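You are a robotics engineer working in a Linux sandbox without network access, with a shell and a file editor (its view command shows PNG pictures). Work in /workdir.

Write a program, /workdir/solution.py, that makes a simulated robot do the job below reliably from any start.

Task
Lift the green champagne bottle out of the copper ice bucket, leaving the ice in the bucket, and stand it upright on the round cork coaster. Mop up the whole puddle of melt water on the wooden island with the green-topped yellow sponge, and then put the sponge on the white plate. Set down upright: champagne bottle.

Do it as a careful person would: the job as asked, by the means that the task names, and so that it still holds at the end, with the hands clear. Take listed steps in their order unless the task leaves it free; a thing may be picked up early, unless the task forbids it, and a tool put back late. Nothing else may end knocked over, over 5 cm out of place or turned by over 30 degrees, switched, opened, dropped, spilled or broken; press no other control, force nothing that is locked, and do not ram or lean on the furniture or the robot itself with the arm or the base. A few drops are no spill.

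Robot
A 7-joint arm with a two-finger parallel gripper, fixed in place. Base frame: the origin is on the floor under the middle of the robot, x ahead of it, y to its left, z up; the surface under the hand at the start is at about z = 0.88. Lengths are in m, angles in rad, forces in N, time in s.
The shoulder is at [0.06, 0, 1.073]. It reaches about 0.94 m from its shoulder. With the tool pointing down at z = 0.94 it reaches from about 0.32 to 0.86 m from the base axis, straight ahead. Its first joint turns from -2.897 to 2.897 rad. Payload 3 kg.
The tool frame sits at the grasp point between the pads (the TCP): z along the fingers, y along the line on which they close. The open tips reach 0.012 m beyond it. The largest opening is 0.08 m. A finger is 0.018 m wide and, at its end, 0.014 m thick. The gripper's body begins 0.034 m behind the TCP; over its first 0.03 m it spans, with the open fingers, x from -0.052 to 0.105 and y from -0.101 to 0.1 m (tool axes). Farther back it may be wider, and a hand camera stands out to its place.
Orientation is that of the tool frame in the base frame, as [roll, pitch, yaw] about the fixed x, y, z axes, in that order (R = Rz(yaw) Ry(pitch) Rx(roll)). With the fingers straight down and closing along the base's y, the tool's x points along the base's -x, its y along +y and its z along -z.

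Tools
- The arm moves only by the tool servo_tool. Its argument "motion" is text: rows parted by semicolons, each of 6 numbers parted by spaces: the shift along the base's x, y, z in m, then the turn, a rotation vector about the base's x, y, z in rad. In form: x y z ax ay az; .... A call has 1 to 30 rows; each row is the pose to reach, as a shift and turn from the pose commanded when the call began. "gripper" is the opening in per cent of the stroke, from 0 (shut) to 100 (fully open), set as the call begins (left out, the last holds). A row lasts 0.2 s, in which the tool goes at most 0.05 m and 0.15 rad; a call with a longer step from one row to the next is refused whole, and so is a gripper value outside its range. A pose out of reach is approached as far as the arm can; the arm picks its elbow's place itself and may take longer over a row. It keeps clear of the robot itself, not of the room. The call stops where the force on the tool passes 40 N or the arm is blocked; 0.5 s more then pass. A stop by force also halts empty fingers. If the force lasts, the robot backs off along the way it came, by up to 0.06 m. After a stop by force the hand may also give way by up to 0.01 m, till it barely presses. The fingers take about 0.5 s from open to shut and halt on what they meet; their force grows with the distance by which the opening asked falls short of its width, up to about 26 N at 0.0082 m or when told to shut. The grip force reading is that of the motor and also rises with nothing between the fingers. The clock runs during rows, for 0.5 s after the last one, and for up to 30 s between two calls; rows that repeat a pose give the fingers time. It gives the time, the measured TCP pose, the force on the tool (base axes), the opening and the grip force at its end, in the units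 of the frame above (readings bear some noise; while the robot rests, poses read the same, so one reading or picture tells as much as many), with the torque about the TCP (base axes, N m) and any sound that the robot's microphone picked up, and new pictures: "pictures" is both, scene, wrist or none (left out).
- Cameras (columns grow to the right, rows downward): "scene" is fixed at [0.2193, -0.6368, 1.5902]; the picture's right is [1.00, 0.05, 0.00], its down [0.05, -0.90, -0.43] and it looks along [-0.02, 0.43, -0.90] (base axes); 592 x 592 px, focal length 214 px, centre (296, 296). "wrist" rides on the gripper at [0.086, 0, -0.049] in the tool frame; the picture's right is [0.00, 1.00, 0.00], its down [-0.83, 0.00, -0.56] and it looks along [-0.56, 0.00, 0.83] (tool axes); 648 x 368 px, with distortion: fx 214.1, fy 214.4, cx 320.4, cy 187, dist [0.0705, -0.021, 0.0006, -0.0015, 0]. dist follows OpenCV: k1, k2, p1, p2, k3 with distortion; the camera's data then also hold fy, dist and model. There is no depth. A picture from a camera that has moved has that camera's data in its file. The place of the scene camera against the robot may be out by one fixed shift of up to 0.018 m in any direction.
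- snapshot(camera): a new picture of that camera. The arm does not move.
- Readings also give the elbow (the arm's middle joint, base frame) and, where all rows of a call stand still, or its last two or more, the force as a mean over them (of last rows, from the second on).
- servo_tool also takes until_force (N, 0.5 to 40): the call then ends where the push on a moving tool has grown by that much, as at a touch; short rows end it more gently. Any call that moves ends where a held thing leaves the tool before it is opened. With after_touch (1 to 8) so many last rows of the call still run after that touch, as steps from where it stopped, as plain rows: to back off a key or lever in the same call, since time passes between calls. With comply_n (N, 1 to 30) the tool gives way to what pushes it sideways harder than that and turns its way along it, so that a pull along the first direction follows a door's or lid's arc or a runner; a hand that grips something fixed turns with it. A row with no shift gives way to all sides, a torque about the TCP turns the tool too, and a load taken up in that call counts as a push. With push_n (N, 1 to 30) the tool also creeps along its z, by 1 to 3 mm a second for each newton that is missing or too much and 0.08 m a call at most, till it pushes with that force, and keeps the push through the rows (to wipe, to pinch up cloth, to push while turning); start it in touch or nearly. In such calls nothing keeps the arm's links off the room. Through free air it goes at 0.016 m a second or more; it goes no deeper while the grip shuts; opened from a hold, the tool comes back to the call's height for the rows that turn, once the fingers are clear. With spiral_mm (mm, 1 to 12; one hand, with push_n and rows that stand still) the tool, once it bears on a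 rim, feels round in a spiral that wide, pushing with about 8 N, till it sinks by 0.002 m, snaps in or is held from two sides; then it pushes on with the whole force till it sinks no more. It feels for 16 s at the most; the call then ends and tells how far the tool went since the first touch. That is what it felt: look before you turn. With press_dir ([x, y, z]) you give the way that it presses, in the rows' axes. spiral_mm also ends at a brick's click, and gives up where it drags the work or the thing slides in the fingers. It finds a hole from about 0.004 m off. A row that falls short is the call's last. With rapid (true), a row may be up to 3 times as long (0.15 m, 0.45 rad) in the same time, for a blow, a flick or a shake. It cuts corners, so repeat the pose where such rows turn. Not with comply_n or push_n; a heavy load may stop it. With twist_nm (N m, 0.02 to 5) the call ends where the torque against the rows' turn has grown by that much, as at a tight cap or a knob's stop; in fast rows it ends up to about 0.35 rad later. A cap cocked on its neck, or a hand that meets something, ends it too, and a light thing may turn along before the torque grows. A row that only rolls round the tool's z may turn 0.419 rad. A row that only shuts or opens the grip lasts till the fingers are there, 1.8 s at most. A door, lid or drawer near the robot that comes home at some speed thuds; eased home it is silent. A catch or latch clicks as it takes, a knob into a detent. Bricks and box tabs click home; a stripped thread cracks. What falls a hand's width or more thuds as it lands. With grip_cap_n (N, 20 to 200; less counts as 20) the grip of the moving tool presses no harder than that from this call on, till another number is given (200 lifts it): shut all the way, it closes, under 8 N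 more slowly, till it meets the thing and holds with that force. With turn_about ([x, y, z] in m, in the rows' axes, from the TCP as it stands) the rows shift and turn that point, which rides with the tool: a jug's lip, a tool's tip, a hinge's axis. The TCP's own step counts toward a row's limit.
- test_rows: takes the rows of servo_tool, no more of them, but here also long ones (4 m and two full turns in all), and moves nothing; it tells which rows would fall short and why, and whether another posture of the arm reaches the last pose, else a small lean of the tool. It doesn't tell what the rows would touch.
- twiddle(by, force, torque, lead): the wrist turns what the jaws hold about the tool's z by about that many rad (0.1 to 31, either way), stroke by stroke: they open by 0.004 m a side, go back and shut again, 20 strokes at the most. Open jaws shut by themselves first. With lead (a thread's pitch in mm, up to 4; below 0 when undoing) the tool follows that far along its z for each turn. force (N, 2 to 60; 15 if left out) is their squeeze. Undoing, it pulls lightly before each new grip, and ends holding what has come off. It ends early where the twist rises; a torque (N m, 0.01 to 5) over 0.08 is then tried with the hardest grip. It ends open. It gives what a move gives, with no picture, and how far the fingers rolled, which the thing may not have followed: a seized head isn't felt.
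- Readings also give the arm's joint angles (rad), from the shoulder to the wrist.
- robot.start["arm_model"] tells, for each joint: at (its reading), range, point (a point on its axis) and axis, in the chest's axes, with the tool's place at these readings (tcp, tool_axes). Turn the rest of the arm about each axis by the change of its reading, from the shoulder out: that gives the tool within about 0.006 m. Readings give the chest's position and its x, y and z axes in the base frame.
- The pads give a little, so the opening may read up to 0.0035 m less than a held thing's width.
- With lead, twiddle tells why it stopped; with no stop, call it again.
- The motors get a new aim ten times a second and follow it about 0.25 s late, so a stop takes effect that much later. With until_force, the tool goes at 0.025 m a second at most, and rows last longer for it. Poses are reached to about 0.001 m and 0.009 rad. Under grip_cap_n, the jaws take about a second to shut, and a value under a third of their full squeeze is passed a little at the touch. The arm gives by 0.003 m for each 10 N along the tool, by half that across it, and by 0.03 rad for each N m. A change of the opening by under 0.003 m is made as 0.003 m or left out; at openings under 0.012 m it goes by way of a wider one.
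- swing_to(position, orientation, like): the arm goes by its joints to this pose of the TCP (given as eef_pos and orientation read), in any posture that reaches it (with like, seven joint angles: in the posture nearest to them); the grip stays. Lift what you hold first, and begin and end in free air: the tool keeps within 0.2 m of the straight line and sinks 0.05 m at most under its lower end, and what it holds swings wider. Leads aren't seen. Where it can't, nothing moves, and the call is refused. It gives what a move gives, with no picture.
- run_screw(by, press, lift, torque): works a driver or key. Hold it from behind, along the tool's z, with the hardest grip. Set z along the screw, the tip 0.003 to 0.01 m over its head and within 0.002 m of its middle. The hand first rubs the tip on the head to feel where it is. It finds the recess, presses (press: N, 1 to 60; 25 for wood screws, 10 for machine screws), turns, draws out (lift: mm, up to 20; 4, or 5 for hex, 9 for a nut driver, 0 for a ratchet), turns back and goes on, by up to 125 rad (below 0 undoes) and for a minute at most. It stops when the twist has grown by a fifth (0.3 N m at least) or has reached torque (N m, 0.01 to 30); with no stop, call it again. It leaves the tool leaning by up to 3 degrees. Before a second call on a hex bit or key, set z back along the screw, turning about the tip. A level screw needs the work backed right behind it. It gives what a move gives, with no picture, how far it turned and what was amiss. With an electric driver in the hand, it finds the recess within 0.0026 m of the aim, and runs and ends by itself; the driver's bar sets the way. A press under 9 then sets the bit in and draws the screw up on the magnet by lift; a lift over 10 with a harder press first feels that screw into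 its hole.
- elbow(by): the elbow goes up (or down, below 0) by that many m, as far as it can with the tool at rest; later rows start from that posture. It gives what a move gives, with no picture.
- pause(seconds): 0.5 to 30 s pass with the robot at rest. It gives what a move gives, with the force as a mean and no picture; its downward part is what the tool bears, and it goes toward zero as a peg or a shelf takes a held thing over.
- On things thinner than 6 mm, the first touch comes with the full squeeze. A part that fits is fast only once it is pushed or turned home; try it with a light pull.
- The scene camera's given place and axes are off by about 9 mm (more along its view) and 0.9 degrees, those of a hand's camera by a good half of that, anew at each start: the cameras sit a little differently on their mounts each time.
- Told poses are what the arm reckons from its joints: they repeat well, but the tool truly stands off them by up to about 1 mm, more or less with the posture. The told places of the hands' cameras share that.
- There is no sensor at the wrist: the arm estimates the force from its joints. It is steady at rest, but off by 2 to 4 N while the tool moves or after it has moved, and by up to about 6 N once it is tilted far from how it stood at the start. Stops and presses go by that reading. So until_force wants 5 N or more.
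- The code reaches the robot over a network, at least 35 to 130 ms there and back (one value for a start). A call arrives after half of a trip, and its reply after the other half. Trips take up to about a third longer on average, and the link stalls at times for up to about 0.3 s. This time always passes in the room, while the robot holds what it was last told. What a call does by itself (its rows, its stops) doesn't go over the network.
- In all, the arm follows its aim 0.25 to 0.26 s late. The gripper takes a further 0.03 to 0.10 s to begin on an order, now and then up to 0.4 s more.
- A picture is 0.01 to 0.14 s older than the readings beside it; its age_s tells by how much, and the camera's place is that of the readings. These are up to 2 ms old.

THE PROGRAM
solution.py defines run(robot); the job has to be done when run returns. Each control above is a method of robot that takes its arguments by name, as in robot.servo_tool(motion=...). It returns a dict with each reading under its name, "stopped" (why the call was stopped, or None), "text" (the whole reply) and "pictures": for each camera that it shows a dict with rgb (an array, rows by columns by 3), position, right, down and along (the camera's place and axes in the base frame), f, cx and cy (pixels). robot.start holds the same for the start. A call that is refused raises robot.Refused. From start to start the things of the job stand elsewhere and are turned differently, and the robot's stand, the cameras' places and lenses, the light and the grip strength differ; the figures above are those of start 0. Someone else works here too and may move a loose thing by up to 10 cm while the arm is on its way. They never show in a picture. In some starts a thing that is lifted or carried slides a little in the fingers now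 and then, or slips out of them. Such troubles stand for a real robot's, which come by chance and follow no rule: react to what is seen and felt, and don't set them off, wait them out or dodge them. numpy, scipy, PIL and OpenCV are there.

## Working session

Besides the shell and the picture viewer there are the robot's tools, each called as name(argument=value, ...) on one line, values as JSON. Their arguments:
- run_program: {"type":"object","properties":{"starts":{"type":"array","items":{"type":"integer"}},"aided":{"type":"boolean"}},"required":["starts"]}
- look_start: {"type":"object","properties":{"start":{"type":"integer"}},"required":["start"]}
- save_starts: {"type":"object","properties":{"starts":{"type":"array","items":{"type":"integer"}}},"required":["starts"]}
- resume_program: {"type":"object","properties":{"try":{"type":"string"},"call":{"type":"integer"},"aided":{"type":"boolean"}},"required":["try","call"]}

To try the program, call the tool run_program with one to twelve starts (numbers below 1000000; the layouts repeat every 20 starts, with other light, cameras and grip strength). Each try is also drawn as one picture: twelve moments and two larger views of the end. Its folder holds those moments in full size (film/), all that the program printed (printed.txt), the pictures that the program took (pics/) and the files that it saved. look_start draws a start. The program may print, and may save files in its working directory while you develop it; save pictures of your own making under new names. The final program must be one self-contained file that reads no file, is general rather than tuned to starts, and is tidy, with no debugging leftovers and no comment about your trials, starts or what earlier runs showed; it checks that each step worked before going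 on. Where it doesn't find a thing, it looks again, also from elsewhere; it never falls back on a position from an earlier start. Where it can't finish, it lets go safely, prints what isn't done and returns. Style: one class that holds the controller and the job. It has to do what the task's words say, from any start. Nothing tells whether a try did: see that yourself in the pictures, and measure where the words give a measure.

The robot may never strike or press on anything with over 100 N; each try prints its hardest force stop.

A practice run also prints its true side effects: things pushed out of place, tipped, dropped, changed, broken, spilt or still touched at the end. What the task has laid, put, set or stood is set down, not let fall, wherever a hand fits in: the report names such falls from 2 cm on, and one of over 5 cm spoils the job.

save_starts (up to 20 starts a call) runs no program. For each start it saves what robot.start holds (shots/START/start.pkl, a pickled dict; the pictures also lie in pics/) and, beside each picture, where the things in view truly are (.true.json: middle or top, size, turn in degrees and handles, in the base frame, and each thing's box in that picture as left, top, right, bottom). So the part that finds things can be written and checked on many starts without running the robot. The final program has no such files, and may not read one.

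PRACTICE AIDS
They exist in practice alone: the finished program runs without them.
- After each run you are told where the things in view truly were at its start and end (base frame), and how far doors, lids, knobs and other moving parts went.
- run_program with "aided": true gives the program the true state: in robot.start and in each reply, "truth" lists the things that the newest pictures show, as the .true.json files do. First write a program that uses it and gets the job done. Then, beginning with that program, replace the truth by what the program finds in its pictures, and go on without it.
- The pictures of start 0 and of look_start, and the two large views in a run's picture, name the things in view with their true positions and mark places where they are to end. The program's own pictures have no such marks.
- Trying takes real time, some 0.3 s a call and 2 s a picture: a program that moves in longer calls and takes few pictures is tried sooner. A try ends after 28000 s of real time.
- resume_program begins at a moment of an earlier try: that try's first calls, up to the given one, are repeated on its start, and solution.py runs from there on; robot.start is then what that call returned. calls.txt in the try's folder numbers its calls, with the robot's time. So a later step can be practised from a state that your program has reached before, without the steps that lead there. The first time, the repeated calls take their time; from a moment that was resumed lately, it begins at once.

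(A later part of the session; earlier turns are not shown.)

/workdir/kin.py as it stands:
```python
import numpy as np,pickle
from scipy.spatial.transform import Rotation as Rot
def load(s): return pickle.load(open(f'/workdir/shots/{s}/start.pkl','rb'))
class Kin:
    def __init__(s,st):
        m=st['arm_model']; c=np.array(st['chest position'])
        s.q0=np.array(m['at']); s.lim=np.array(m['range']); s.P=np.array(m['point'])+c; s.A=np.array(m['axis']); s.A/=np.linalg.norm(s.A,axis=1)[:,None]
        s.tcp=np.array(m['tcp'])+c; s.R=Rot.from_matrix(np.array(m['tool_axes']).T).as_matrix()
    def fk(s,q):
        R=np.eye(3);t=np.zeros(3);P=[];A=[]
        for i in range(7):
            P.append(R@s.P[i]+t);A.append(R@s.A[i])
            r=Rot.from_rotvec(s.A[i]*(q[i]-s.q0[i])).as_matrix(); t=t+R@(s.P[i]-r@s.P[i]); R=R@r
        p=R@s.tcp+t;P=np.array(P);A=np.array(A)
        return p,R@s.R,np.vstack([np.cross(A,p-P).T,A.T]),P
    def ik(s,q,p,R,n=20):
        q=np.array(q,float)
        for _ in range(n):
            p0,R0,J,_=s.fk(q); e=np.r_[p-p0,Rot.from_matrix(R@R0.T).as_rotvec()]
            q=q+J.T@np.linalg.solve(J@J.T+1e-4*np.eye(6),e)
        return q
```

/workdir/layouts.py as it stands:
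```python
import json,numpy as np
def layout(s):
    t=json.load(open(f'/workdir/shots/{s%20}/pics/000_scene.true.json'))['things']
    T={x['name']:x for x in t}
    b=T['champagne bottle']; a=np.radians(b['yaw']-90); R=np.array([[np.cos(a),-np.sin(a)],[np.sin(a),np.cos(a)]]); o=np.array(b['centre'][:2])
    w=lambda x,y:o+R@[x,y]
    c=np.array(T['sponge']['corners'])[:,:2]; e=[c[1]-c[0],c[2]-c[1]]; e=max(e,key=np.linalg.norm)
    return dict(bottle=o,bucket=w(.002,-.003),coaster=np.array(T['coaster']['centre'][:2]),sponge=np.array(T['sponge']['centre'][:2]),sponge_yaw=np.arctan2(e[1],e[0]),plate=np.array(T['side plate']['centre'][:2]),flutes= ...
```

run_program(starts=[501200,502304,503408,504509,505610,506711,507813,508914,509016,510117,511219,512305])

```text
start 501200: the program ran to its end; ended at 311 s after 135 calls; force stops 0; side effects: none; picture: runs/042_start501200/film.png
truly, at the start (base frame, m): champagne bottle middle [-0.014, -0.538, 1.12], turned 45.0 degrees; coaster middle [0.095, -0.327, 0.883], turned -130.0 degrees; sponge middle [0.533, -0.352, 0.896]; side plate middle [0.595, -0.728, 0.89], turned -110.0 degrees; foil hood middle [-0.01, -0.541, 1.273], turned 45.0 degrees; right bucket ring handle middle [0.077, -0.461, 1.033], turned to 0.1 degrees (shut 0.0, open 150.0); champagne flute middle [0.364, -0.202, 1.023], turned 45.0 degrees; ice cube middle [0.023, -0.487, 0.948], turned 146.0 degrees; copper ice bucket middle [-0.015, -0.541, 0.993], turned 41.0 degrees; ice cube middle [0.047, -0.524, 0.944], turned 110.0 degrees; ice cube middle [-0.016, -0.481, 0.948], turned 146.0 degrees; champagne flute middle [0.48, -0.23, 1.023], turned 45.0 degrees
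truly, at the end (base frame, m): champagne bottle middle [0.1, -0.33, 1.036], turned 47.0 degrees; coaster middle [0.095, -0.327, 0.883], turned -130.0 degrees; sponge middle [0.598, -0.715, 0.902]; side plate middle [0.595, -0.728, 0.89], turned -111.0 degrees; fringed hand towel middle [0.19, -0.675, 0.893], its own corners [[0.146, -0.862, 0.882], [0.143, -0.858, 0.886], [0.142, -0.846, 0.894], [0.143, -0.847, 0.898]], 15% lying open; champagne flute middle [0.48, -0.23, 1.023], turned 45.0 degrees; foil cutter middle [0.288, -0.292, 0.886], turned -155.0 degrees
truly, parts that move: right bucket ring handle turns from 0 (shut) to 150 (open) degrees: 0.1 at the start, 0.1 to 0.1 on the way, 0.1 at the end; left bucket ring handle turns from 0 (shut) to 150 (open) degrees: -0.1 at the start, -0.1 to -0.1 on the way, -0.1 at the end; foil cutter jaw turns from 0 (shut) to 22 (open) degrees: -0 at the start, -0 to -0 on the way, -0 at the end
All steps done.

start 502304: the program ran to its end; ended at 351 s after 186 calls; force stops 0; side effects: none; picture: runs/042_start502304/film.png
truly, at the start (base frame, m): champagne bottle middle [0.679, -0.085, 1.12], turned 135.0 degrees; coaster middle [0.455, 0.057, 0.883], turned -7.0 degrees; sponge middle [0.497, 0.535, 0.896]; side plate middle [0.701, 0.485, 0.89], turned 19.0 degrees; champagne flute middle [0.371, 0.409, 1.023], turned 135.0 degrees; champagne flute middle [0.344, 0.294, 1.023], turned 135.0 degrees; foil cutter middle [0.433, 0.218, 0.886], turned -65.0 degrees
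truly, at the end (base frame, m): champagne bottle middle [0.454, 0.057, 1.036], turned 139.0 degrees; coaster middle [0.455, 0.056, 0.883], turned -7.0 degrees; sponge middle [0.695, 0.467, 0.902]; side plate middle [0.701, 0.485, 0.89], turned 19.0 degrees; fringed hand towel middle [0.817, 0.119, 0.893], its own corners [[1.003, 0.076, 0.882], [1.0, 0.072, 0.886], [0.987, 0.071, 0.894], [0.989, 0.072, 0.898]], 15% lying open; champagne flute middle [0.371, 0.409, 1.023], turned 135.0 degrees; foil cutter middle [0.433, 0.218, 0.886], turned -65.0 degrees; champagne flute middle [0.344, 0.294, 1.023], turned 135.0 degrees; foil cutter jaw middle [0.404, 0.209, 0.886], turned to -0.0 degrees (shut 0.0, open 22.0); right bucket ring handle middle [0.603, 0.006, 1.033], turned to 0.1 degrees (shut 0.0, open 150.0)
truly, parts that move: right bucket ring handle turns from 0 (shut) to 150 (open) degrees: 0.1 at the start, 0.1 to 0.1 on the way, 0.1 at the end; left bucket ring handle turns from 0 (shut) to 150 (open) degrees: -0.1 at the start, -0.1 to -0.1 on the way, -0.1 at the end; foil cutter jaw turns from 0 (shut) to 22 (open) degrees: -0 at the start, -0 to -0 on the way, -0 at the end; right island drawer slides from 0 (shut) to 330 (open) mm: 0 at the start, 0 to 0 on the way, 0 at the end; left island drawer slides from 0 (shut) to 330 (open) mm: 0 at the start, 0 to 0 on the way, 0 at the end
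Not done: mopping up the puddle

start 503408: the program ran to its end; ended at 227 s after 106 calls; force stops 0; side effects: none; picture: runs/042_start503408/film.png
truly, at the start (base frame, m): champagne bottle middle [0.54, 0.37, 1.12], turned -180.0 degrees; coaster middle [0.317, 0.388, 0.883], turned -156.0 degrees; sponge middle [0.242, 0.659, 0.896]; side plate middle [0.158, 0.875, 0.89], turned -155.0 degrees; foil hood middle [0.539, 0.376, 1.273], turned -180.0 degrees; right bucket ring handle middle [0.422, 0.38, 1.033], turned to 0.1 degrees (shut 0.0, open 150.0); copper ice bucket middle [0.543, 0.372, 0.993], turned 176.0 degrees; ice cube middle [0.541, 0.31, 0.936], turned -171.0 degrees; ice cube middle [0.487, 0.404, 0.944], turned -115.0 degrees; ice cube middle [0.577, 0.321, 0.948], turned -80.0 degrees
truly, at the end (base frame, m): champagne bottle middle [0.317, 0.392, 1.036], turned -175.0 degrees; coaster middle [0.317, 0.388, 0.883], turned -156.0 degrees; sponge middle [0.156, 0.858, 0.902]; side plate middle [0.158, 0.875, 0.89], turned -155.0 degrees; champagne flute middle [-0.027, 0.502, 1.023], turned -180.0 degrees; champagne flute middle [0.035, 0.401, 1.023], turned -180.0 degrees; fringed hand towel middle [0.493, 0.612, 0.893], its own corners [[0.656, 0.713, 0.882], [0.656, 0.708, 0.886], [0.648, 0.699, 0.894], [0.648, 0.7, 0.898]], 15% lying open; foil hood middle [0.316, 0.397, 1.189], turned -175.0 degrees
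truly, parts that move: right bucket ring handle turns from 0 (shut) to 150 (open) degrees: 0.1 at the start, 0.1 to 0.1 on the way, 0.1 at the end; foil cutter jaw turns from 0 (shut) to 22 (open) degrees: -0 at the start, -0 to -0 on the way, -0 at the end
All steps done.

start 504509: the program ran to its end; ended at 249 s after 101 calls; force stops 0; side effects: none; picture: runs/042_start504509/film.png
truly, at the start (base frame, m): champagne bottle middle [0.42, -0.59, 1.12], turned 90.0 degrees; coaster middle [0.439, -0.309, 0.883], turned -174.0 degrees; sponge middle [0.672, 0.082, 0.896]; side plate middle [0.946, -0.137, 0.89], turned 56.0 degrees; foil hood middle [0.426, -0.589, 1.273], turned 90.0 degrees; right bucket ring handle middle [0.43, -0.472, 1.033], turned to 0.1 degrees (shut 0.0, open 150.0)
truly, at the end (base frame, m): champagne bottle middle [0.433, -0.307, 1.036], turned 82.0 degrees; sponge middle [0.925, -0.122, 0.904]; side plate middle [0.946, -0.137, 0.89], turned 55.0 degrees; champagne flute middle [0.552, -0.023, 1.023], turned 90.0 degrees; champagne flute middle [0.451, -0.085, 1.023], turned 90.0 degrees
truly, parts that move: right bucket ring handle turns from 0 (shut) to 150 (open) degrees: 0.1 at the start, 0.1 to 0.1 on the way, 0.1 at the end; left bucket ring handle turns from 0 (shut) to 150 (open) degrees: -0.1 at the start, -0.1 to -0.1 on the way, -0.1 at the end; foil cutter jaw turns from 0 (shut) to 22 (open) degrees: -0 at the start, -0 to -0 on the way, -0 at the end; right island drawer slides from 0 (shut) to 330 (open) mm: 0 at the start, 0 to 0 on the way, 0 at the end
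All steps done.

start 505610: the program ran to its end; ended at 229 s after 103 calls; force stops 0; side effects: none; picture: runs/042_start505610/film.png
truly, at the start (base frame, m): champagne bottle middle [0.59, 0.37, 1.12], turned -180.0 degrees; coaster middle [0.328, 0.298, 0.883], turned 17.0 degrees; sponge middle [0.292, 0.668, 0.896]; side plate middle [0.078, 0.804, 0.89], turned 39.0 degrees; foil hood middle [0.589, 0.376, 1.273], turned -180.0 degrees; right bucket ring handle middle [0.472, 0.38, 1.033], turned to 0.1 degrees (shut 0.0, open 150.0); ice cube middle [0.528, 0.36, 0.948], turned -79.0 degrees; copper ice bucket middle [0.593, 0.372, 0.993], turned 176.0 degrees; ice cube middle [0.551, 0.329, 0.948], turned -79.0 degrees; champagne flute middle [0.085, 0.401, 1.023], turned -180.0 degrees; ice cube middle [0.601, 0.39, 0.948], turned -84.0 degrees
truly, at the end (base frame, m): champagne bottle middle [0.326, 0.3, 1.036], turned -173.0 degrees; coaster middle [0.328, 0.298, 0.883], turned 17.0 degrees; sponge middle [0.088, 0.785, 0.903]; side plate middle [0.078, 0.804, 0.89], turned 39.0 degrees; champagne flute middle [0.023, 0.502, 1.023], turned -180.0 degrees; champagne flute middle [0.085, 0.401, 1.023], turned -180.0 degrees; foil cutter middle [0.202, 0.41, 0.886], turned -20.0 degrees; foil cutter jaw middle [0.188, 0.384, 0.886], turned to -0.0 degrees (shut 0.0, open 22.0); fringed hand towel middle [0.543, 0.612, 0.893], its own corners [[0.706, 0.713, 0.882], [0.706, 0.708, 0.886], [0.698, 0.699, 0.894], [0.698, 0.7, 0.898]], 15% lying open
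truly, parts that move: right bucket ring handle turns from 0 (shut) to 150 (open) degrees: 0.1 at the start, 0.1 to 0.1 on the way, 0.1 at the end; left bucket ring handle turns from 0 (shut) to 150 (open) degrees: -0.1 at the start, -0.1 to -0.1 on the way, -0.1 at the end; foil cutter jaw turns from 0 (shut) to 22 (open) degrees: -0 at the start, -0 to -0 on the way, -0 at the end
All steps done.

start 506711: the program ran to its end; ended at 328 s after 139 calls; force stops 0; side effects: champagne foil tipped; harm booked: foil torn (champagne, law fizz: 0 to 1); champagne foil was pushed out of place; champagne foil came off; champagne foil was dropped, not set down; picture: runs/042_start506711/film.png
truly, at the start (base frame, m): champagne bottle middle [0.371, -0.39, 1.12], turned 90.0 degrees; coaster middle [0.411, -0.152, 0.883], turned 171.0 degrees; sponge middle [0.802, 0.128, 0.896]; side plate middle [0.922, -0.104, 0.89], turned 61.0 degrees; foil hood middle [0.376, -0.389, 1.273], turned 90.0 degrees; right bucket ring handle middle [0.381, -0.272, 1.033], turned to 0.1 degrees (shut 0.0, open 150.0); copper ice bucket middle [0.372, -0.393, 0.993], turned 86.0 degrees; ice cube middle [0.404, -0.337, 0.944], turned 155.0 degrees; ice cube middle [0.361, -0.328, 0.948], turned -168.0 degrees; ice cube middle [0.329, -0.351, 0.948], turned -168.0 degrees; ice cube middle [0.432, -0.405, 0.937], turned 80.0 degrees; ice cube middle [0.417, -0.353, 0.905], turned 127.0 degrees; champagne flute middle [0.401, 0.115, 1.023], turned 90.0 degrees; ice cube middle [0.389, -0.374, 0.905], turned 127.0 degrees; ice cube middle [0.345, -0.351, 0.905], turned 127.0 degrees; ice cube middle [0.421, -0.396, 0.901], turned 42.0 degrees
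truly, at the end (base frame, m): champagne bottle middle [0.404, -0.142, 1.036], turned 100.0 degrees; coaster middle [0.41, -0.152, 0.883], turned 172.0 degrees; sponge middle [0.873, -0.095, 0.908]; side plate middle [0.922, -0.104, 0.89], turned 61.0 degrees; fringed hand towel middle [0.612, -0.343, 0.893], its own corners [[0.713, -0.505, 0.882], [0.708, -0.506, 0.886], [0.699, -0.497, 0.894], [0.7, -0.498, 0.898]], 15% lying open; champagne flute middle [0.502, 0.177, 1.023], turned 90.0 degrees; foil cutter middle [0.41, -0.002, 0.886], turned -110.0 degrees
truly, parts that move: right bucket ring handle turns from 0 (shut) to 150 (open) degrees: 0.1 at the start, 0.1 to 0.1 on the way, 0.1 at the end; foil cutter jaw turns from 0 (shut) to 22 (open) degrees: -0 at the start, -0 to -0 on the way, -0 at the end; wire cage loop turns from 0 (shut) to 1080 (open) degrees: 0 at the start, 0 to 0 on the way, 0 at the end; wire cage stem turns from 0 (shut) to 90 (open) degrees: 0 at the start, 0 to 0 on the way, 0 at the end; right island drawer slides from 0 (shut) to 330 (open) mm: 0 at the start, 0 to 0 on the way, 0 at the end; left island drawer slides from 0 (shut) to 330 (open) mm: 0 at the start, 0 to 0 on the way, 0 at the end
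All steps done.
Something may have come to harm. Heard: pop, thud

start 507813: the program ran to its end; ended at 267 s after 111 calls; force stops 0; side effects: none; picture: runs/042_start507813/film.png
truly, at the start (base frame, m): champagne bottle middle [0.59, 0.42, 1.12], turned -180.0 degrees; coaster middle [0.313, 0.442, 0.883], turned 86.0 degrees; sponge middle [0.339, 0.771, 0.896]; side plate middle [0.145, 0.908, 0.89], turned 112.0 degrees; foil hood middle [0.589, 0.426, 1.273], turned -180.0 degrees; right bucket ring handle middle [0.472, 0.43, 1.033], turned to 0.1 degrees (shut 0.0, open 150.0); champagne flute middle [0.085, 0.451, 1.023], turned -180.0 degrees; ice cube middle [0.528, 0.41, 0.948], turned -79.0 degrees; ice cube middle [0.551, 0.379, 0.948], turned -79.0 degrees; copper ice bucket middle [0.593, 0.422, 0.993], turned 176.0 degrees; ice cube middle [0.537, 0.454, 0.944], turned -115.0 degrees; ice cube middle [0.591, 0.36, 0.936], turned -171.0 degrees
truly, at the end (base frame, m): champagne bottle middle [0.315, 0.445, 1.036], turned -179.0 degrees; coaster middle [0.313, 0.442, 0.883], turned 86.0 degrees; sponge middle [0.15, 0.888, 0.902]; side plate middle [0.145, 0.908, 0.89], turned 112.0 degrees; champagne flute middle [0.023, 0.552, 1.023], turned -180.0 degrees; champagne flute middle [0.085, 0.451, 1.023], turned -180.0 degrees; foil cutter middle [0.202, 0.46, 0.886], turned -20.0 degrees; foil hood middle [0.314, 0.449, 1.189], turned -179.0 degrees; foil cutter jaw middle [0.188, 0.434, 0.886], turned to -0.0 degrees (shut 0.0, open 22.0)
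truly, parts that move: right bucket ring handle turns from 0 (shut) to 150 (open) degrees: 0.1 at the start, 0.1 to 0.1 on the way, 0.1 at the end; left bucket ring handle turns from 0 (shut) to 150 (open) degrees: -0.1 at the start, -0.1 to -0.1 on the way, -0.1 at the end; foil cutter jaw turns from 0 (shut) to 22 (open) degrees: -0 at the start, -0 to -0 on the way, -0 at the end
All steps done.

start 508914: the program ran to its end; ended at 245 s after 103 calls; force stops 0; side effects: none; picture: runs/042_start508914/film.png
truly, at the start (base frame, m): champagne bottle middle [0.715, -0.12, 1.12], turned 135.0 degrees; coaster middle [0.436, 0.085, 0.883], turned 43.0 degrees; sponge middle [0.561, 0.487, 0.896]; side plate middle [0.73, 0.606, 0.89], turned 117.0 degrees; champagne flute middle [0.407, 0.374, 1.023], turned 135.0 degrees; champagne flute middle [0.379, 0.258, 1.023], turned 135.0 degrees
truly, at the end (base frame, m): champagne bottle middle [0.435, 0.088, 1.036], turned 147.0 degrees; coaster middle [0.436, 0.085, 0.883], turned 43.0 degrees; sponge middle [0.706, 0.598, 0.904]; side plate middle [0.73, 0.606, 0.89], turned 117.0 degrees; champagne flute middle [0.407, 0.374, 1.023], turned 135.0 degrees; champagne flute middle [0.379, 0.258, 1.023], turned 135.0 degrees
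truly, parts that move: right bucket ring handle turns from 0 (shut) to 150 (open) degrees: 0.1 at the start, 0.1 to 0.1 on the way, 0.1 at the end; left bucket ring handle turns from 0 (shut) to 150 (open) degrees: -0.1 at the start, -0.1 to -0.1 on the way, -0.1 at the end; foil cutter jaw turns from 0 (shut) to 22 (open) degrees: -0 at the start, -0 to -0 on the way, -0 at the end; right island drawer slides from 0 (shut) to 330 (open) mm: 0 at the start, 0 to 0 on the way, 0 at the end
All steps done.

start 509016: the program ran to its end; ended at 235 s after 108 calls; force stops 0; side effects: none; picture: runs/042_start509016/film.png
truly, at the start (base frame, m): champagne bottle middle [0.679, -0.155, 1.12], turned 135.0 degrees; coaster middle [0.482, -0.021, 0.883], turned -127.0 degrees; sponge middle [0.389, 0.52, 0.896]; side plate middle [0.723, 0.592, 0.89], turned -50.0 degrees; champagne flute middle [0.371, 0.338, 1.023], turned 135.0 degrees; champagne flute middle [0.344, 0.223, 1.023], turned 135.0 degrees
truly, at the end (base frame, m): sponge middle [0.706, 0.565, 0.905]; side plate middle [0.723, 0.592, 0.89], turned -50.0 degrees; champagne flute middle [0.371, 0.338, 1.023], turned 135.0 degrees; champagne flute middle [0.344, 0.223, 1.023], turned 135.0 degrees
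truly, parts that move: right bucket ring handle turns from 0 (shut) to 150 (open) degrees: 0.1 at the start, 0.1 to 0.1 on the way, 0.1 at the end; foil cutter jaw turns from 0 (shut) to 22 (open) degrees: -0 at the start, -0 to -0 on the way, -0 at the end
All steps done.

start 510117: the program ran to its end; ended at 236 s after 112 calls; force stops 0; side effects: none; picture: runs/042_start510117/film.png
truly, at the start (base frame, m): champagne bottle middle [0.64, 0.42, 1.12], turned -180.0 degrees; coaster middle [0.417, 0.366, 0.883], turned -34.0 degrees; sponge middle [0.368, 0.743, 0.896]; side plate middle [0.154, 0.883, 0.89], turned 48.0 degrees; champagne flute middle [0.135, 0.451, 1.023], turned -180.0 degrees; champagne flute middle [0.073, 0.552, 1.023], turned -180.0 degrees; right bucket ring handle middle [0.522, 0.43, 1.033], turned to 0.1 degrees (shut 0.0, open 150.0); foil cutter jaw middle [0.238, 0.434, 0.886], turned to -0.0 degrees (shut 0.0, open 22.0); foil hood middle [0.639, 0.426, 1.273], turned -180.0 degrees; foil cutter middle [0.252, 0.46, 0.886], turned -20.0 degrees
truly, at the end (base frame, m): champagne bottle middle [0.416, 0.372, 1.036], turned -175.0 degrees; coaster middle [0.417, 0.366, 0.883], turned -34.0 degrees; side plate middle [0.154, 0.883, 0.89], turned 48.0 degrees; fringed hand towel middle [0.593, 0.662, 0.893], its own corners [[0.756, 0.763, 0.882], [0.756, 0.758, 0.886], [0.748, 0.749, 0.894], [0.748, 0.75, 0.898]], 15% lying open; champagne flute middle [0.073, 0.552, 1.023], turned -180.0 degrees; foil cutter middle [0.252, 0.46, 0.886], turned -20.0 degrees; champagne flute middle [0.135, 0.451, 1.023], turned -180.0 degrees; right bucket ring handle middle [0.522, 0.43, 1.033], turned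 to 0.1 degrees (shut 0.0, open 150.0); foil cutter jaw middle [0.238, 0.434, 0.886], turned to -0.0 degrees (shut 0.0, open 22.0); foil hood middle [0.415, 0.376, 1.189], turned -175.0 degrees; ice cube middle [0.587, 0.454, 0.944], turned -115.0 degrees; ice cube middle [0.578, 0.411, 0.948], turned -78.0 degrees; ice cube middle [0.652, 0.487, 0.937], turned 171.0 degrees; ice cube middle [0.646, 0.471, 0.901], turned 132.0 degrees; ice cube middle [0.652, 0.448, 0.948], turned -83.0 degrees; ice cube middle [0.624, 0.438, 0.905], turned -143.0 degrees
truly, parts that move: right bucket ring handle turns from 0 (shut) to 150 (open) degrees: 0.1 at the start, 0.1 to 0.1 on the way, 0.1 at the end; foil cutter jaw turns from 0 (shut) to 22 (open) degrees: -0 at the start, -0 to -0 on the way, -0 at the end
All steps done.

start 511219: the program ran to its end; ended at 397 s after 179 calls; force stops 0; side effects: none; picture: runs/042_start511219/film.png
truly, at the start (base frame, m): champagne bottle middle [0.371, -0.39, 1.12], turned 90.0 degrees; coaster middle [0.307, -0.137, 0.883], turned 23.0 degrees; sponge middle [0.702, 0.253, 0.896]; side plate middle [0.939, -0.099, 0.89], turned -65.0 degrees; champagne flute middle [0.502, 0.177, 1.023], turned 90.0 degrees; champagne flute middle [0.401, 0.115, 1.023], turned 90.0 degrees; foil cutter middle [0.41, -0.002, 0.886], turned -110.0 degrees; foil cutter jaw middle [0.384, 0.012, 0.886], turned to -0.0 degrees (shut 0.0, open 22.0)
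truly, at the end (base frame, m): champagne bottle middle [0.308, -0.139, 1.036], turned 80.0 degrees; coaster middle [0.307, -0.137, 0.883], turned 23.0 degrees; sponge middle [0.934, -0.119, 0.903]; side plate middle [0.939, -0.099, 0.89], turned -65.0 degrees; fringed hand towel middle [0.612, -0.343, 0.893], its own corners [[0.713, -0.505, 0.882], [0.708, -0.506, 0.886], [0.699, -0.497, 0.894], [0.7, -0.498, 0.898]], 15% lying open; champagne flute middle [0.502, 0.177, 1.023], turned 90.0 degrees; foil cutter middle [0.41, -0.002, 0.886], turned -110.0 degrees
truly, parts that move: foil cutter jaw turns from 0 (shut) to 22 (open) degrees: -0 at the start, -0 to -0 on the way, -0 at the end; right bucket ring handle turns from 0 (shut) to 150 (open) degrees: 0.1 at the start, 0.1 to 0.1 on the way, 0.1 at the end; left bucket ring handle turns from 0 (shut) to 150 (open) degrees: -0.1 at the start, -0.1 to -0.1 on the way, -0.1 at the end; right island drawer slides from 0 (shut) to 330 (open) mm: 0 at the start, 0 to 0 on the way, 0 at the end
All steps done.

start 512305: the program ran to its end; ended at 352 s after 171 calls; force stops 0; side effects: none; picture: runs/042_start512305/film.png
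truly, at the start (base frame, m): champagne bottle middle [0.64, 0.37, 1.12], turned 180.0 degrees; coaster middle [0.404, 0.35, 0.883], turned 96.0 degrees; sponge middle [0.014, 0.658, 0.896]; side plate middle [0.285, 0.855, 0.89], turned 75.0 degrees; champagne flute middle [0.136, 0.401, 1.023], turned 180.0 degrees; champagne flute middle [0.074, 0.502, 1.023], turned 180.0 degrees; foil cutter jaw middle [0.238, 0.383, 0.886], turned to -0.0 degrees (shut 0.0, open 22.0); foil cutter middle [0.252, 0.41, 0.886], turned -20.0 degrees; right bucket ring handle middle [0.522, 0.38, 1.033], turned to 0.1 degrees (shut 0.0, open 150.0)
truly, at the end (base frame, m): champagne bottle middle [0.407, 0.355, 1.036], turned -178.0 degrees; coaster middle [0.404, 0.35, 0.883], turned 96.0 degrees; sponge middle [0.289, 0.832, 0.903]; side plate middle [0.285, 0.855, 0.89], turned 75.0 degrees; champagne flute middle [0.074, 0.502, 1.023], turned 180.0 degrees; fringed hand towel middle [0.593, 0.611, 0.893], its own corners [[0.756, 0.712, 0.882], [0.756, 0.708, 0.886], [0.748, 0.698, 0.894], [0.749, 0.7, 0.898]], 15% lying open; foil cutter middle [0.252, 0.41, 0.886], turned -20.0 degrees; champagne flute middle [0.136, 0.401, 1.023], turned 180.0 degrees; foil cutter jaw middle [0.238, 0.383, 0.886], turned to -0.0 degrees (shut 0.0, open 22.0); right bucket ring handle middle [0.522, 0.38, 1.033], turned to 0.1 degrees (shut 0.0, open 150.0); foil hood middle [0.406, 0.359, 1.189], turned -178.0 degrees
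truly, parts that move: foil cutter jaw turns from 0 (shut) to 22 (open) degrees: -0 at the start, -0 to -0 on the way, -0 at the end; right bucket ring handle turns from 0 (shut) to 150 (open) degrees: 0.1 at the start, 0.1 to 0.1 on the way, 0.1 at the end
All steps done.
```

```bash
cd /workdir; ls runs/042_start502304 runs/042_start502304/pics | head -120; cut -c1-230 runs/042_start502304/calls.txt | sed -n '1,5p;55,190p' | awk '{print substr($0,1,130)}' | head -150
```

```text
runs/042_start502304:
calls.txt
film
film.png
pics
printed.txt
solution.py

runs/042_start502304/pics:
000_scene.json
000_scene.png
000_wrist.json
000_wrist.png
003_wrist.json
003_wrist.png
006_wrist.json
006_wrist.png
008_wrist.json
008_wrist.png
011_wrist.json
011_wrist.png
014_wrist.json
014_wrist.png
017_wrist.json
017_wrist.png
025_scene.json
025_scene.png
026_wrist.json
026_wrist.png
039_scene.json
039_scene.png
055_wrist.json
055_wrist.png
058_wrist.json
058_wrist.png
060_wrist.json
060_wrist.png
063_wrist.json
063_wrist.png
066_wrist.json
066_wrist.png
069_wrist.json
069_wrist.png
073_wrist.json
073_wrist.png
075_wrist.json
075_wrist.png
081_wrist.json
081_wrist.png
083_wrist.json
083_wrist.png
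087_wrist.json
087_wrist.png
093_wrist.json
093_wrist.png
115_wrist.json
115_wrist.png
117_wrist.json
117_wrist.png
119_wrist.json
119_wrist.png
120_wrist.json
120_wrist.png
123_wrist.json
123_wrist.png
145_wrist.json
145_wrist.png
147_wrist.json
147_wrist.png
149_wrist.json
149_wrist.png
150_wrist.json
150_wrist.png
152_wrist.json
152_wrist.png
174_wrist.json
174_wrist.png
176_wrist.json
176_wrist.png
178_wrist.json
178_wrist.png
179_wrist.json
179_wrist.png
181_wrist.json
181_wrist.png
202_wrist.json
202_wrist.png
204_wrist.json
204_wrist.png
206_wrist.json
206_wrist.png
207_wrist.json
207_wrist.png
212_wrist.json
212_wrist.png
214_wrist.json
214_wrist.png
218_wrist.json
218_wrist.png
1 1.4 s servo_tool
2 3.2 s swing_to
3 4.0 s servo_tool
4 6.6 s swing_to
5 8.1 s servo_tool
55 132.1 s swing_to
56 133.7 s swing_to
57 134.5 s servo_tool
58 136.6 s swing_to
59 137.4 s servo_tool
60 148.6 s swing_to
61 150.5 s swing_to
62 151.5 s swing_to
63 152.7 s swing_to
64 153.4 s servo_tool
65 155.6 s servo_tool
66 156.3 s servo_tool
67 158.1 s servo_tool
68 159.8 s servo_tool
69 160.6 s servo_tool
70 163.8 s swing_to
71 165.6 s swing_to
72 167.0 s swing_to
73 168.1 s swing_to
74 168.9 s servo_tool
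75 171.0 s servo_tool
76 172.6 s servo_tool
77 174.1 s servo_tool
78 176.1 s servo_tool
79 177.6 s servo_tool
80 179.2 s servo_tool
81 181.1 s servo_tool
82 182.7 s servo_tool
83 184.4 s servo_tool
84 185.9 s servo_tool
85 187.5 s servo_tool
86 189.4 s servo_tool
87 191.0 s servo_tool
88 192.5 s servo_tool
89 194.5 s servo_tool
90 196.0 s servo_tool
91 197.8 s servo_tool
92 199.5 s servo_tool
93 200.3 s servo_tool
94 202.0 s swing_to
95 202.8 s servo_tool
96 204.8 s swing_to
97 205.6 s servo_tool
98 206.4 s servo_tool
99 209.4 s swing_to
100 210.2 s servo_tool
101 212.6 s servo_tool
102 214.3 s servo_tool
103 215.9 s servo_tool
104 217.8 s servo_tool
105 219.4 s servo_tool
106 221.0 s servo_tool
107 223.1 s servo_tool
108 224.7 s servo_tool
109 226.4 s servo_tool
110 228.0 s servo_tool
111 229.5 s servo_tool
112 231.5 s servo_tool
113 233.0 s servo_tool
114 234.6 s servo_tool
115 236.7 s servo_tool
116 238.3 s servo_tool
117 240.0 s servo_tool
118 241.8 s servo_tool
119 242.5 s servo_tool
120 244.4 s swing_to
121 245.2 s servo_tool
122 247.2 s swing_to
123 247.9 s servo_tool
124 248.8 s servo_tool
125 252.5 s swing_to
126 253.2 s servo_tool
127 255.4 s servo_tool
128 257.2 s servo_tool
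129 258.7 s servo_tool
130 260.7 s servo_tool
131 262.2 s servo_tool
132 263.8 s servo_tool
133 265.7 s servo_tool
134 267.3 s servo_tool
135 269.0 s servo_tool
136 270.8 s servo_tool
137 272.3 s servo_tool
138 274.3 s servo_tool
139 275.8 s servo_tool
140 277.4 s servo_tool
141 279.3 s servo_tool
142 280.9 s servo_tool
143 282.6 s servo_tool
144 284.4 s servo_tool
145 285.1 s servo_tool
146 286.7 s swing_to
147 287.4 s servo_tool
148 289.7 s swing_to
149 290.6 s servo_tool
150 291.4 s servo_tool
151 295.0 s swing_to
152 295.7 s servo_tool
153 298.1 s servo_tool
154 299.8 s servo_tool
155 301.4 s servo_tool
156 303.3 s servo_tool
157 304.9 s servo_tool
158 306.4 s servo_tool
159 308.3 s servo_tool
160 309.9 s servo_tool
161 311.6 s servo_tool
162 313.4 s servo_tool
163 314.9 s servo_tool
164 316.9 s servo_tool
165 318.4 s servo_tool
166 320.0 s servo_tool
167 322.1 s servo_tool
168 323.7 s servo_tool
169 325.4 s servo_tool
170 327.1 s servo_tool
171 327.9 s servo_tool
172 329.6 s swing_to
173 330.4 s servo_tool
174 332.4 s swing_to
175 333.2 s servo_tool
176 333.9 s servo_tool
177 337.5 s swing_to
178 338.9 s swing_to
179 340.8 s swing_to
180 341.6 s servo_tool
181 344.0 s servo_tool
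182 344.7 s servo_tool
183 346.6 s servo_tool
184 348.6 s servo_tool
185 350.1 s swing_to
186 350.9 s servo_tool
```

View /workdir/runs/042_start502304/film.png

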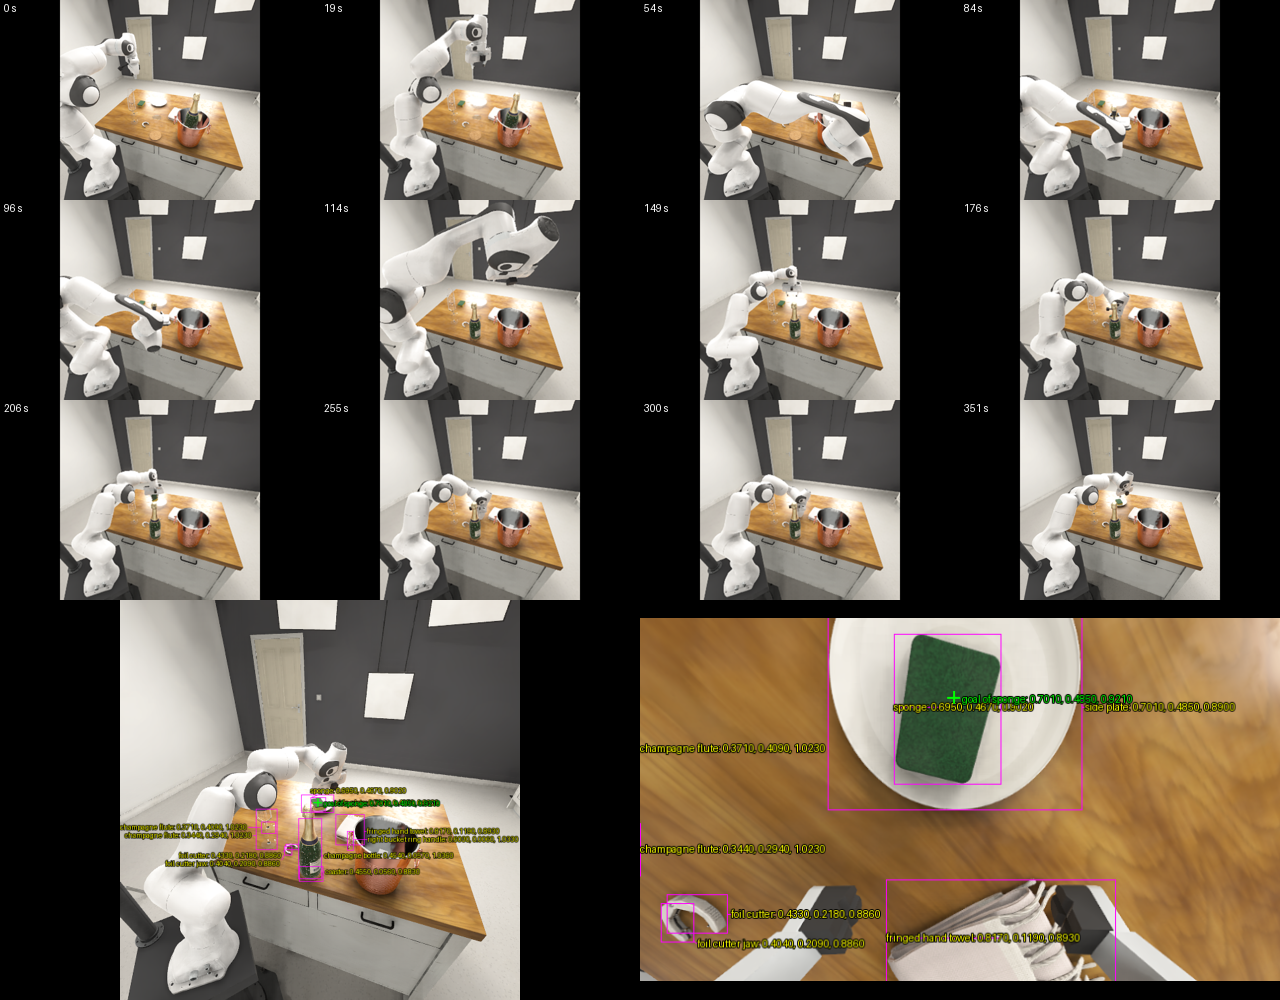

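```bash
cd /workdir && cat pm.py; cat t13.py; cat env.py; cat runs/042_start502304/pics/117_wrist.json; python pm.py runs/042_start502304 wrist 2 1.2 73 75 117 119 204 206
```

```text
# pm.py rundir cam cols scale idx...
import sys,pickle,numpy as np,cv2
d,cam,cols,sc=sys.argv[1],sys.argv[2],int(sys.argv[3]),float(sys.argv[4])
ims=[]
for n in sys.argv[5:]:
    im=pickle.load(open(f'{d}/r{int(n):03d}.pkl','rb'))['pictures'][cam]['rgb'][:,:,::-1].copy()
    im=cv2.resize(im,None,fx=sc,fy=sc,interpolation=cv2.INTER_AREA if sc<1 else cv2.INTER_CUBIC); cv2.putText(im,n,(4,16),0,.5,(0,0,255),2); ims.append(im)
while len(ims)%cols: ims.append(ims[0]*0)
cv2.imwrite('pics/a.png',np.vstack([np.hstack(ims[i:i+cols]) for i in range(0,len(ims),cols)]))
from env import *
ims=[]
for d in dirs(*sys.argv[1:]):
    j,V,L=data(d); P=j.grid(L['puddle'],.08,.0008)
    U=[v for v in V if 'peek' in v.why and v.reply['eef_pos'][2]<1.25]
    A=[v for v in U if not v.held][:2]; B=[v for v in U if v.held][-2:]
    for k in range(4):
        v=(A+[None]*2)[k] if k<2 else (B+[None]*2)[k-2]
        im=np.zeros((201,201,3),np.uint8) if v is None else j.sample(v,P,v.rgb).astype(np.uint8)
        cv2.putText(im,d.split('start')[-1]+(' before' if k<2 else ' after'),(3,14),0,.45,(255,255,255),1); ims.append(im)
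save(ims,8)
import time,sys,pickle,glob,os
from kin import load
from layouts import layout
exec(''.join(open(f'/workdir/src/{n}.py').read() for n in ['a_head','b_base','c_arm','d_see','e_find','f_job'] if os.path.exists(f'/workdir/src/{n}.py'))+'    def trace(self,r): pass\n    def log(self,*a): VERB and print(*a)\n')
VERB=False
np.set_printoptions(precision=3,suppress=True,linewidth=190)
def data(d):
    """job, list of views (with .why,.truth,.n), layout"""
    fs=sorted(glob.glob(d+'/r*.pkl')); r0=pickle.load(open(fs[0],'rb')); j=ChampagneJob(SimpleNamespace(start=r0)); s=int(d.split('start')[-1]); L=layout(s)
    j.ahead=j.bearing(L['w'](.25,.28)); V=[]
    for f in fs:
        r=pickle.load(open(f,'rb')); j.note(r)
        for c in r['pictures']:
            j.tilt=0.5 if r.get('held')=='sponge' else None; v=j.view(c); v.why=r['why']+['survey']*('look_from' in r['why']); v.truth={t['name']:t for t in r.get('truth',[])}; v.n=int(f[-7:-4]); v.held=r.get('held'); v.cam=c; v.reply=r; V.append(v)
    if r.get('mount') is not None: j.mount=r['mount']
    if os.path.exists(d+'/mount.npy'): j.mount=np.load(d+'/mount.npy')
    j.tilt=None; j.island=j.find_island(surveys(V)[0][:6])
    return j,V,L
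def surveys(V):
    import itertools
    return [list(g) for k,g in itertools.groupby([v for v in V if v.on_hand],lambda v:'survey' in v.why) if k]
def dirs(*pats): return sorted(sum((glob.glob(f'/workdir/runs/{p}*') for p in pats),[]))
def save(ims,cols,name='a',sc=1):
    ims=[np.clip(i,0,255).astype(np.uint8) for i in ims]; ims=[np.dstack([i]*3) if i.ndim==2 else i[...,::-1] for i in ims]
    H=max(i.shape[0] for i in ims);W=max(i.shape[1] for i in ims); ims=[np.pad(i,((0,H-i.shape[0]),(0,W-i.shape[1]),(0,0))) for i in ims]
    while len(ims)%cols: ims.append(ims[0]*0)
    cv2.imwrite(f'/workdir/pics/{name}.png',cv2.resize(np.vstack([np.hstack(ims[i:i+cols]) for i in range(0,len(ims),cols)]),None,fx=sc,fy=sc,interpolation=cv2.INTER_AREA if sc<1 else cv2.INTER_NEAREST))
def known(j,L,placed=False):
    j.bucket=np.r_[L['bucket'],.88]; j.bottle=np.r_[L['coaster'],.886] if placed else np.r_[L['bottle'],.97]; j.coaster=np.r_[L['coaster'],.886]; j.plate=np.r_[L['plate'],.887]
    j.glasses=[np.r_[f,.88] for f in L['flutes']]; j.sponge=np.r_[L['sponge'],.88,L['sponge_yaw']]
{"position": [0.5952, 0.2543, 1.0994], "right": [0.068, 0.9977, -0.0038], "down": [0.9548, -0.064, 0.2903], "along": [0.2894, -0.0234, -0.957], "f": 214.1, "cx": 320.4, "cy": 187.0, "fy": 214.4, "dist": [0.0705, -0.021, 0.0006, -0.0015, 0], "model": "radial", "age_s": 0.047}Traceback (most recent call last):
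  File "/workdir/pm.py", line 6, in <module>
    im=pickle.load(open(f'{d}/r{int(n):03d}.pkl','rb'))['pictures'][cam]['rgb'][:,:,::-1].copy()
                   ~~~~^^^^^^^^^^^^^^^^^^^^^^^^^^^^^^^
FileNotFoundError: [Errno 2] No such file or directory: 'runs/042_start502304/r073.pkl'
```

View /workdir/pics/a.png

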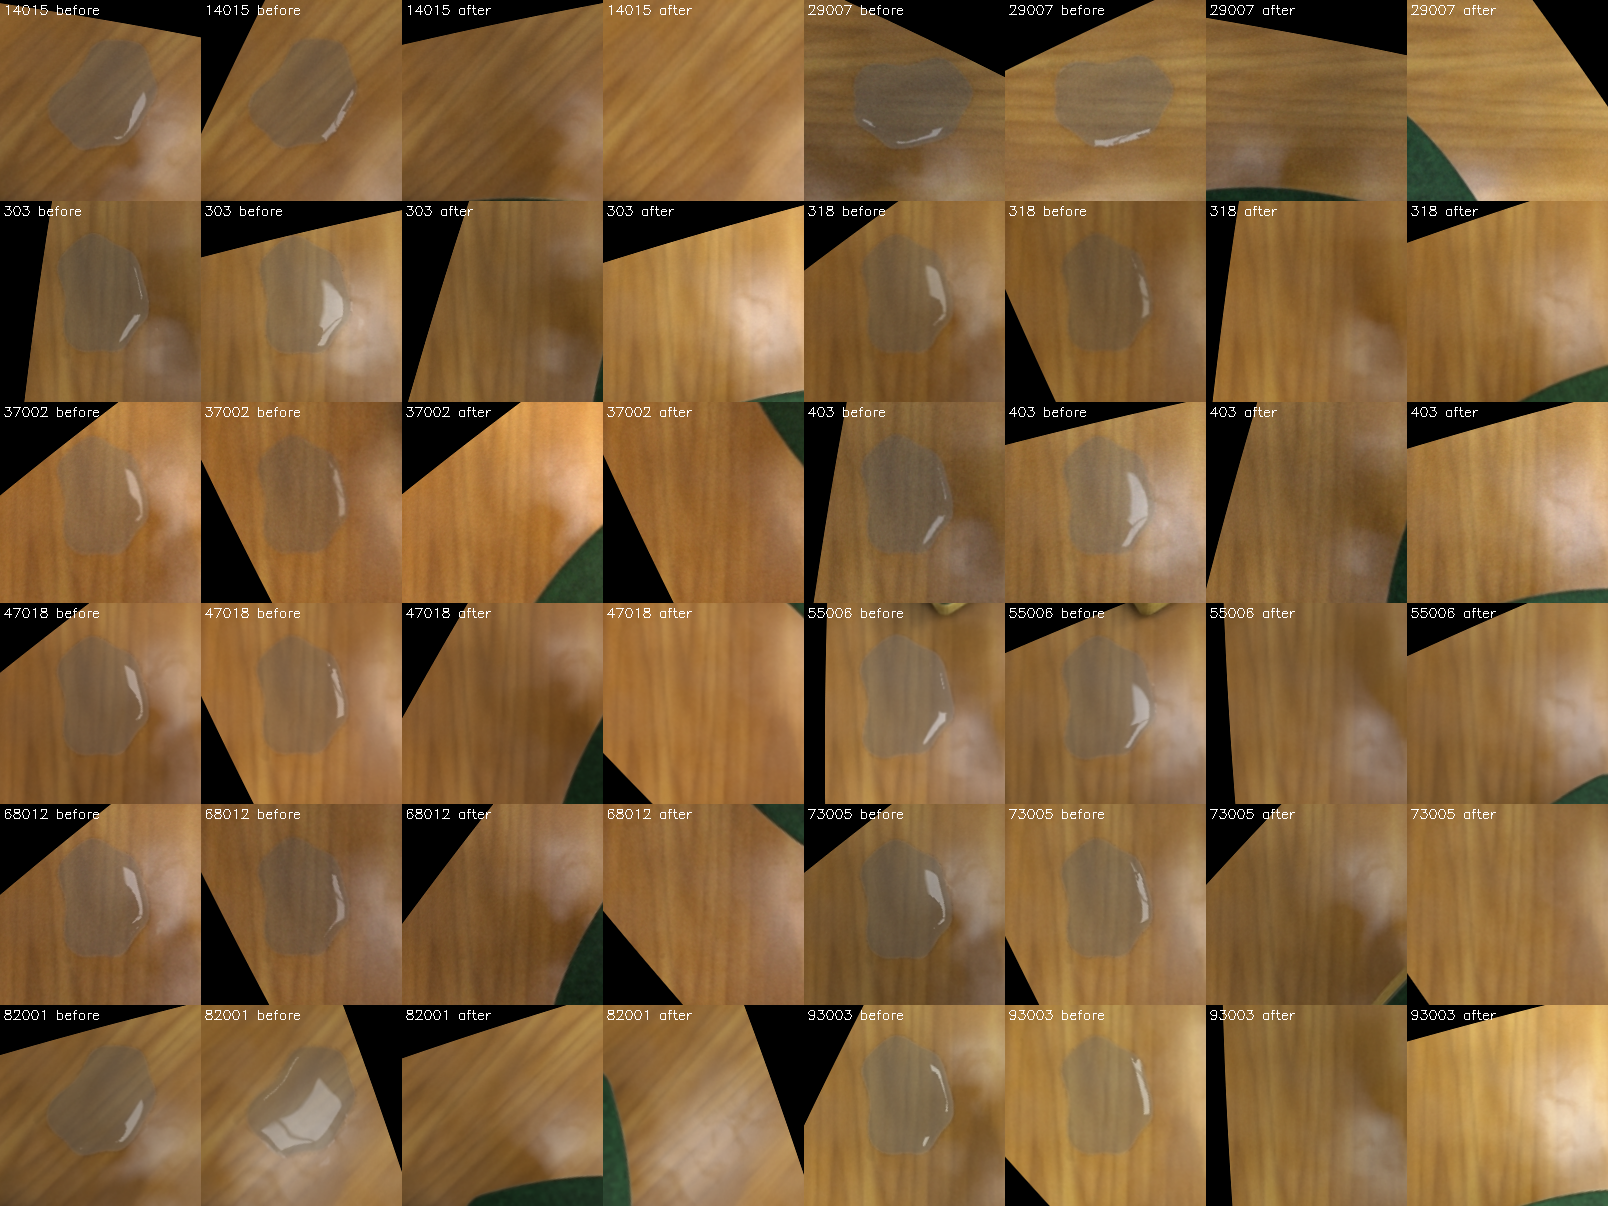

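```bash
cd /workdir && cat > pp.py <<'EOF'
# pp.py rundir cols scale name...
import sys,numpy as np,cv2,glob
d,cols,sc=sys.argv[1],int(sys.argv[2]),float(sys.argv[3])
ims=[]
for n in sys.argv[4:]:
    im=cv2.imread(sorted(glob.glob(f'{d}/pics/{int(n):03d}_*.png'))[-1])
    im=cv2.resize(im,None,fx=sc,fy=sc,interpolation=cv2.INTER_AREA if sc<1 else cv2.INTER_CUBIC); cv2.putText(im,n,(4,16),0,.5,(0,0,255),2); ims.append(im)
while len(ims)%cols: ims.append(ims[0]*0)
cv2.imwrite('pics/b.png',np.vstack([np.hstack(ims[i:i+cols]) for i in range(0,len(ims),cols)]))
EOF
python pp.py runs/042_start502304 2 1.0 73 75 117 119 204 206
```

```text
(no output)
```

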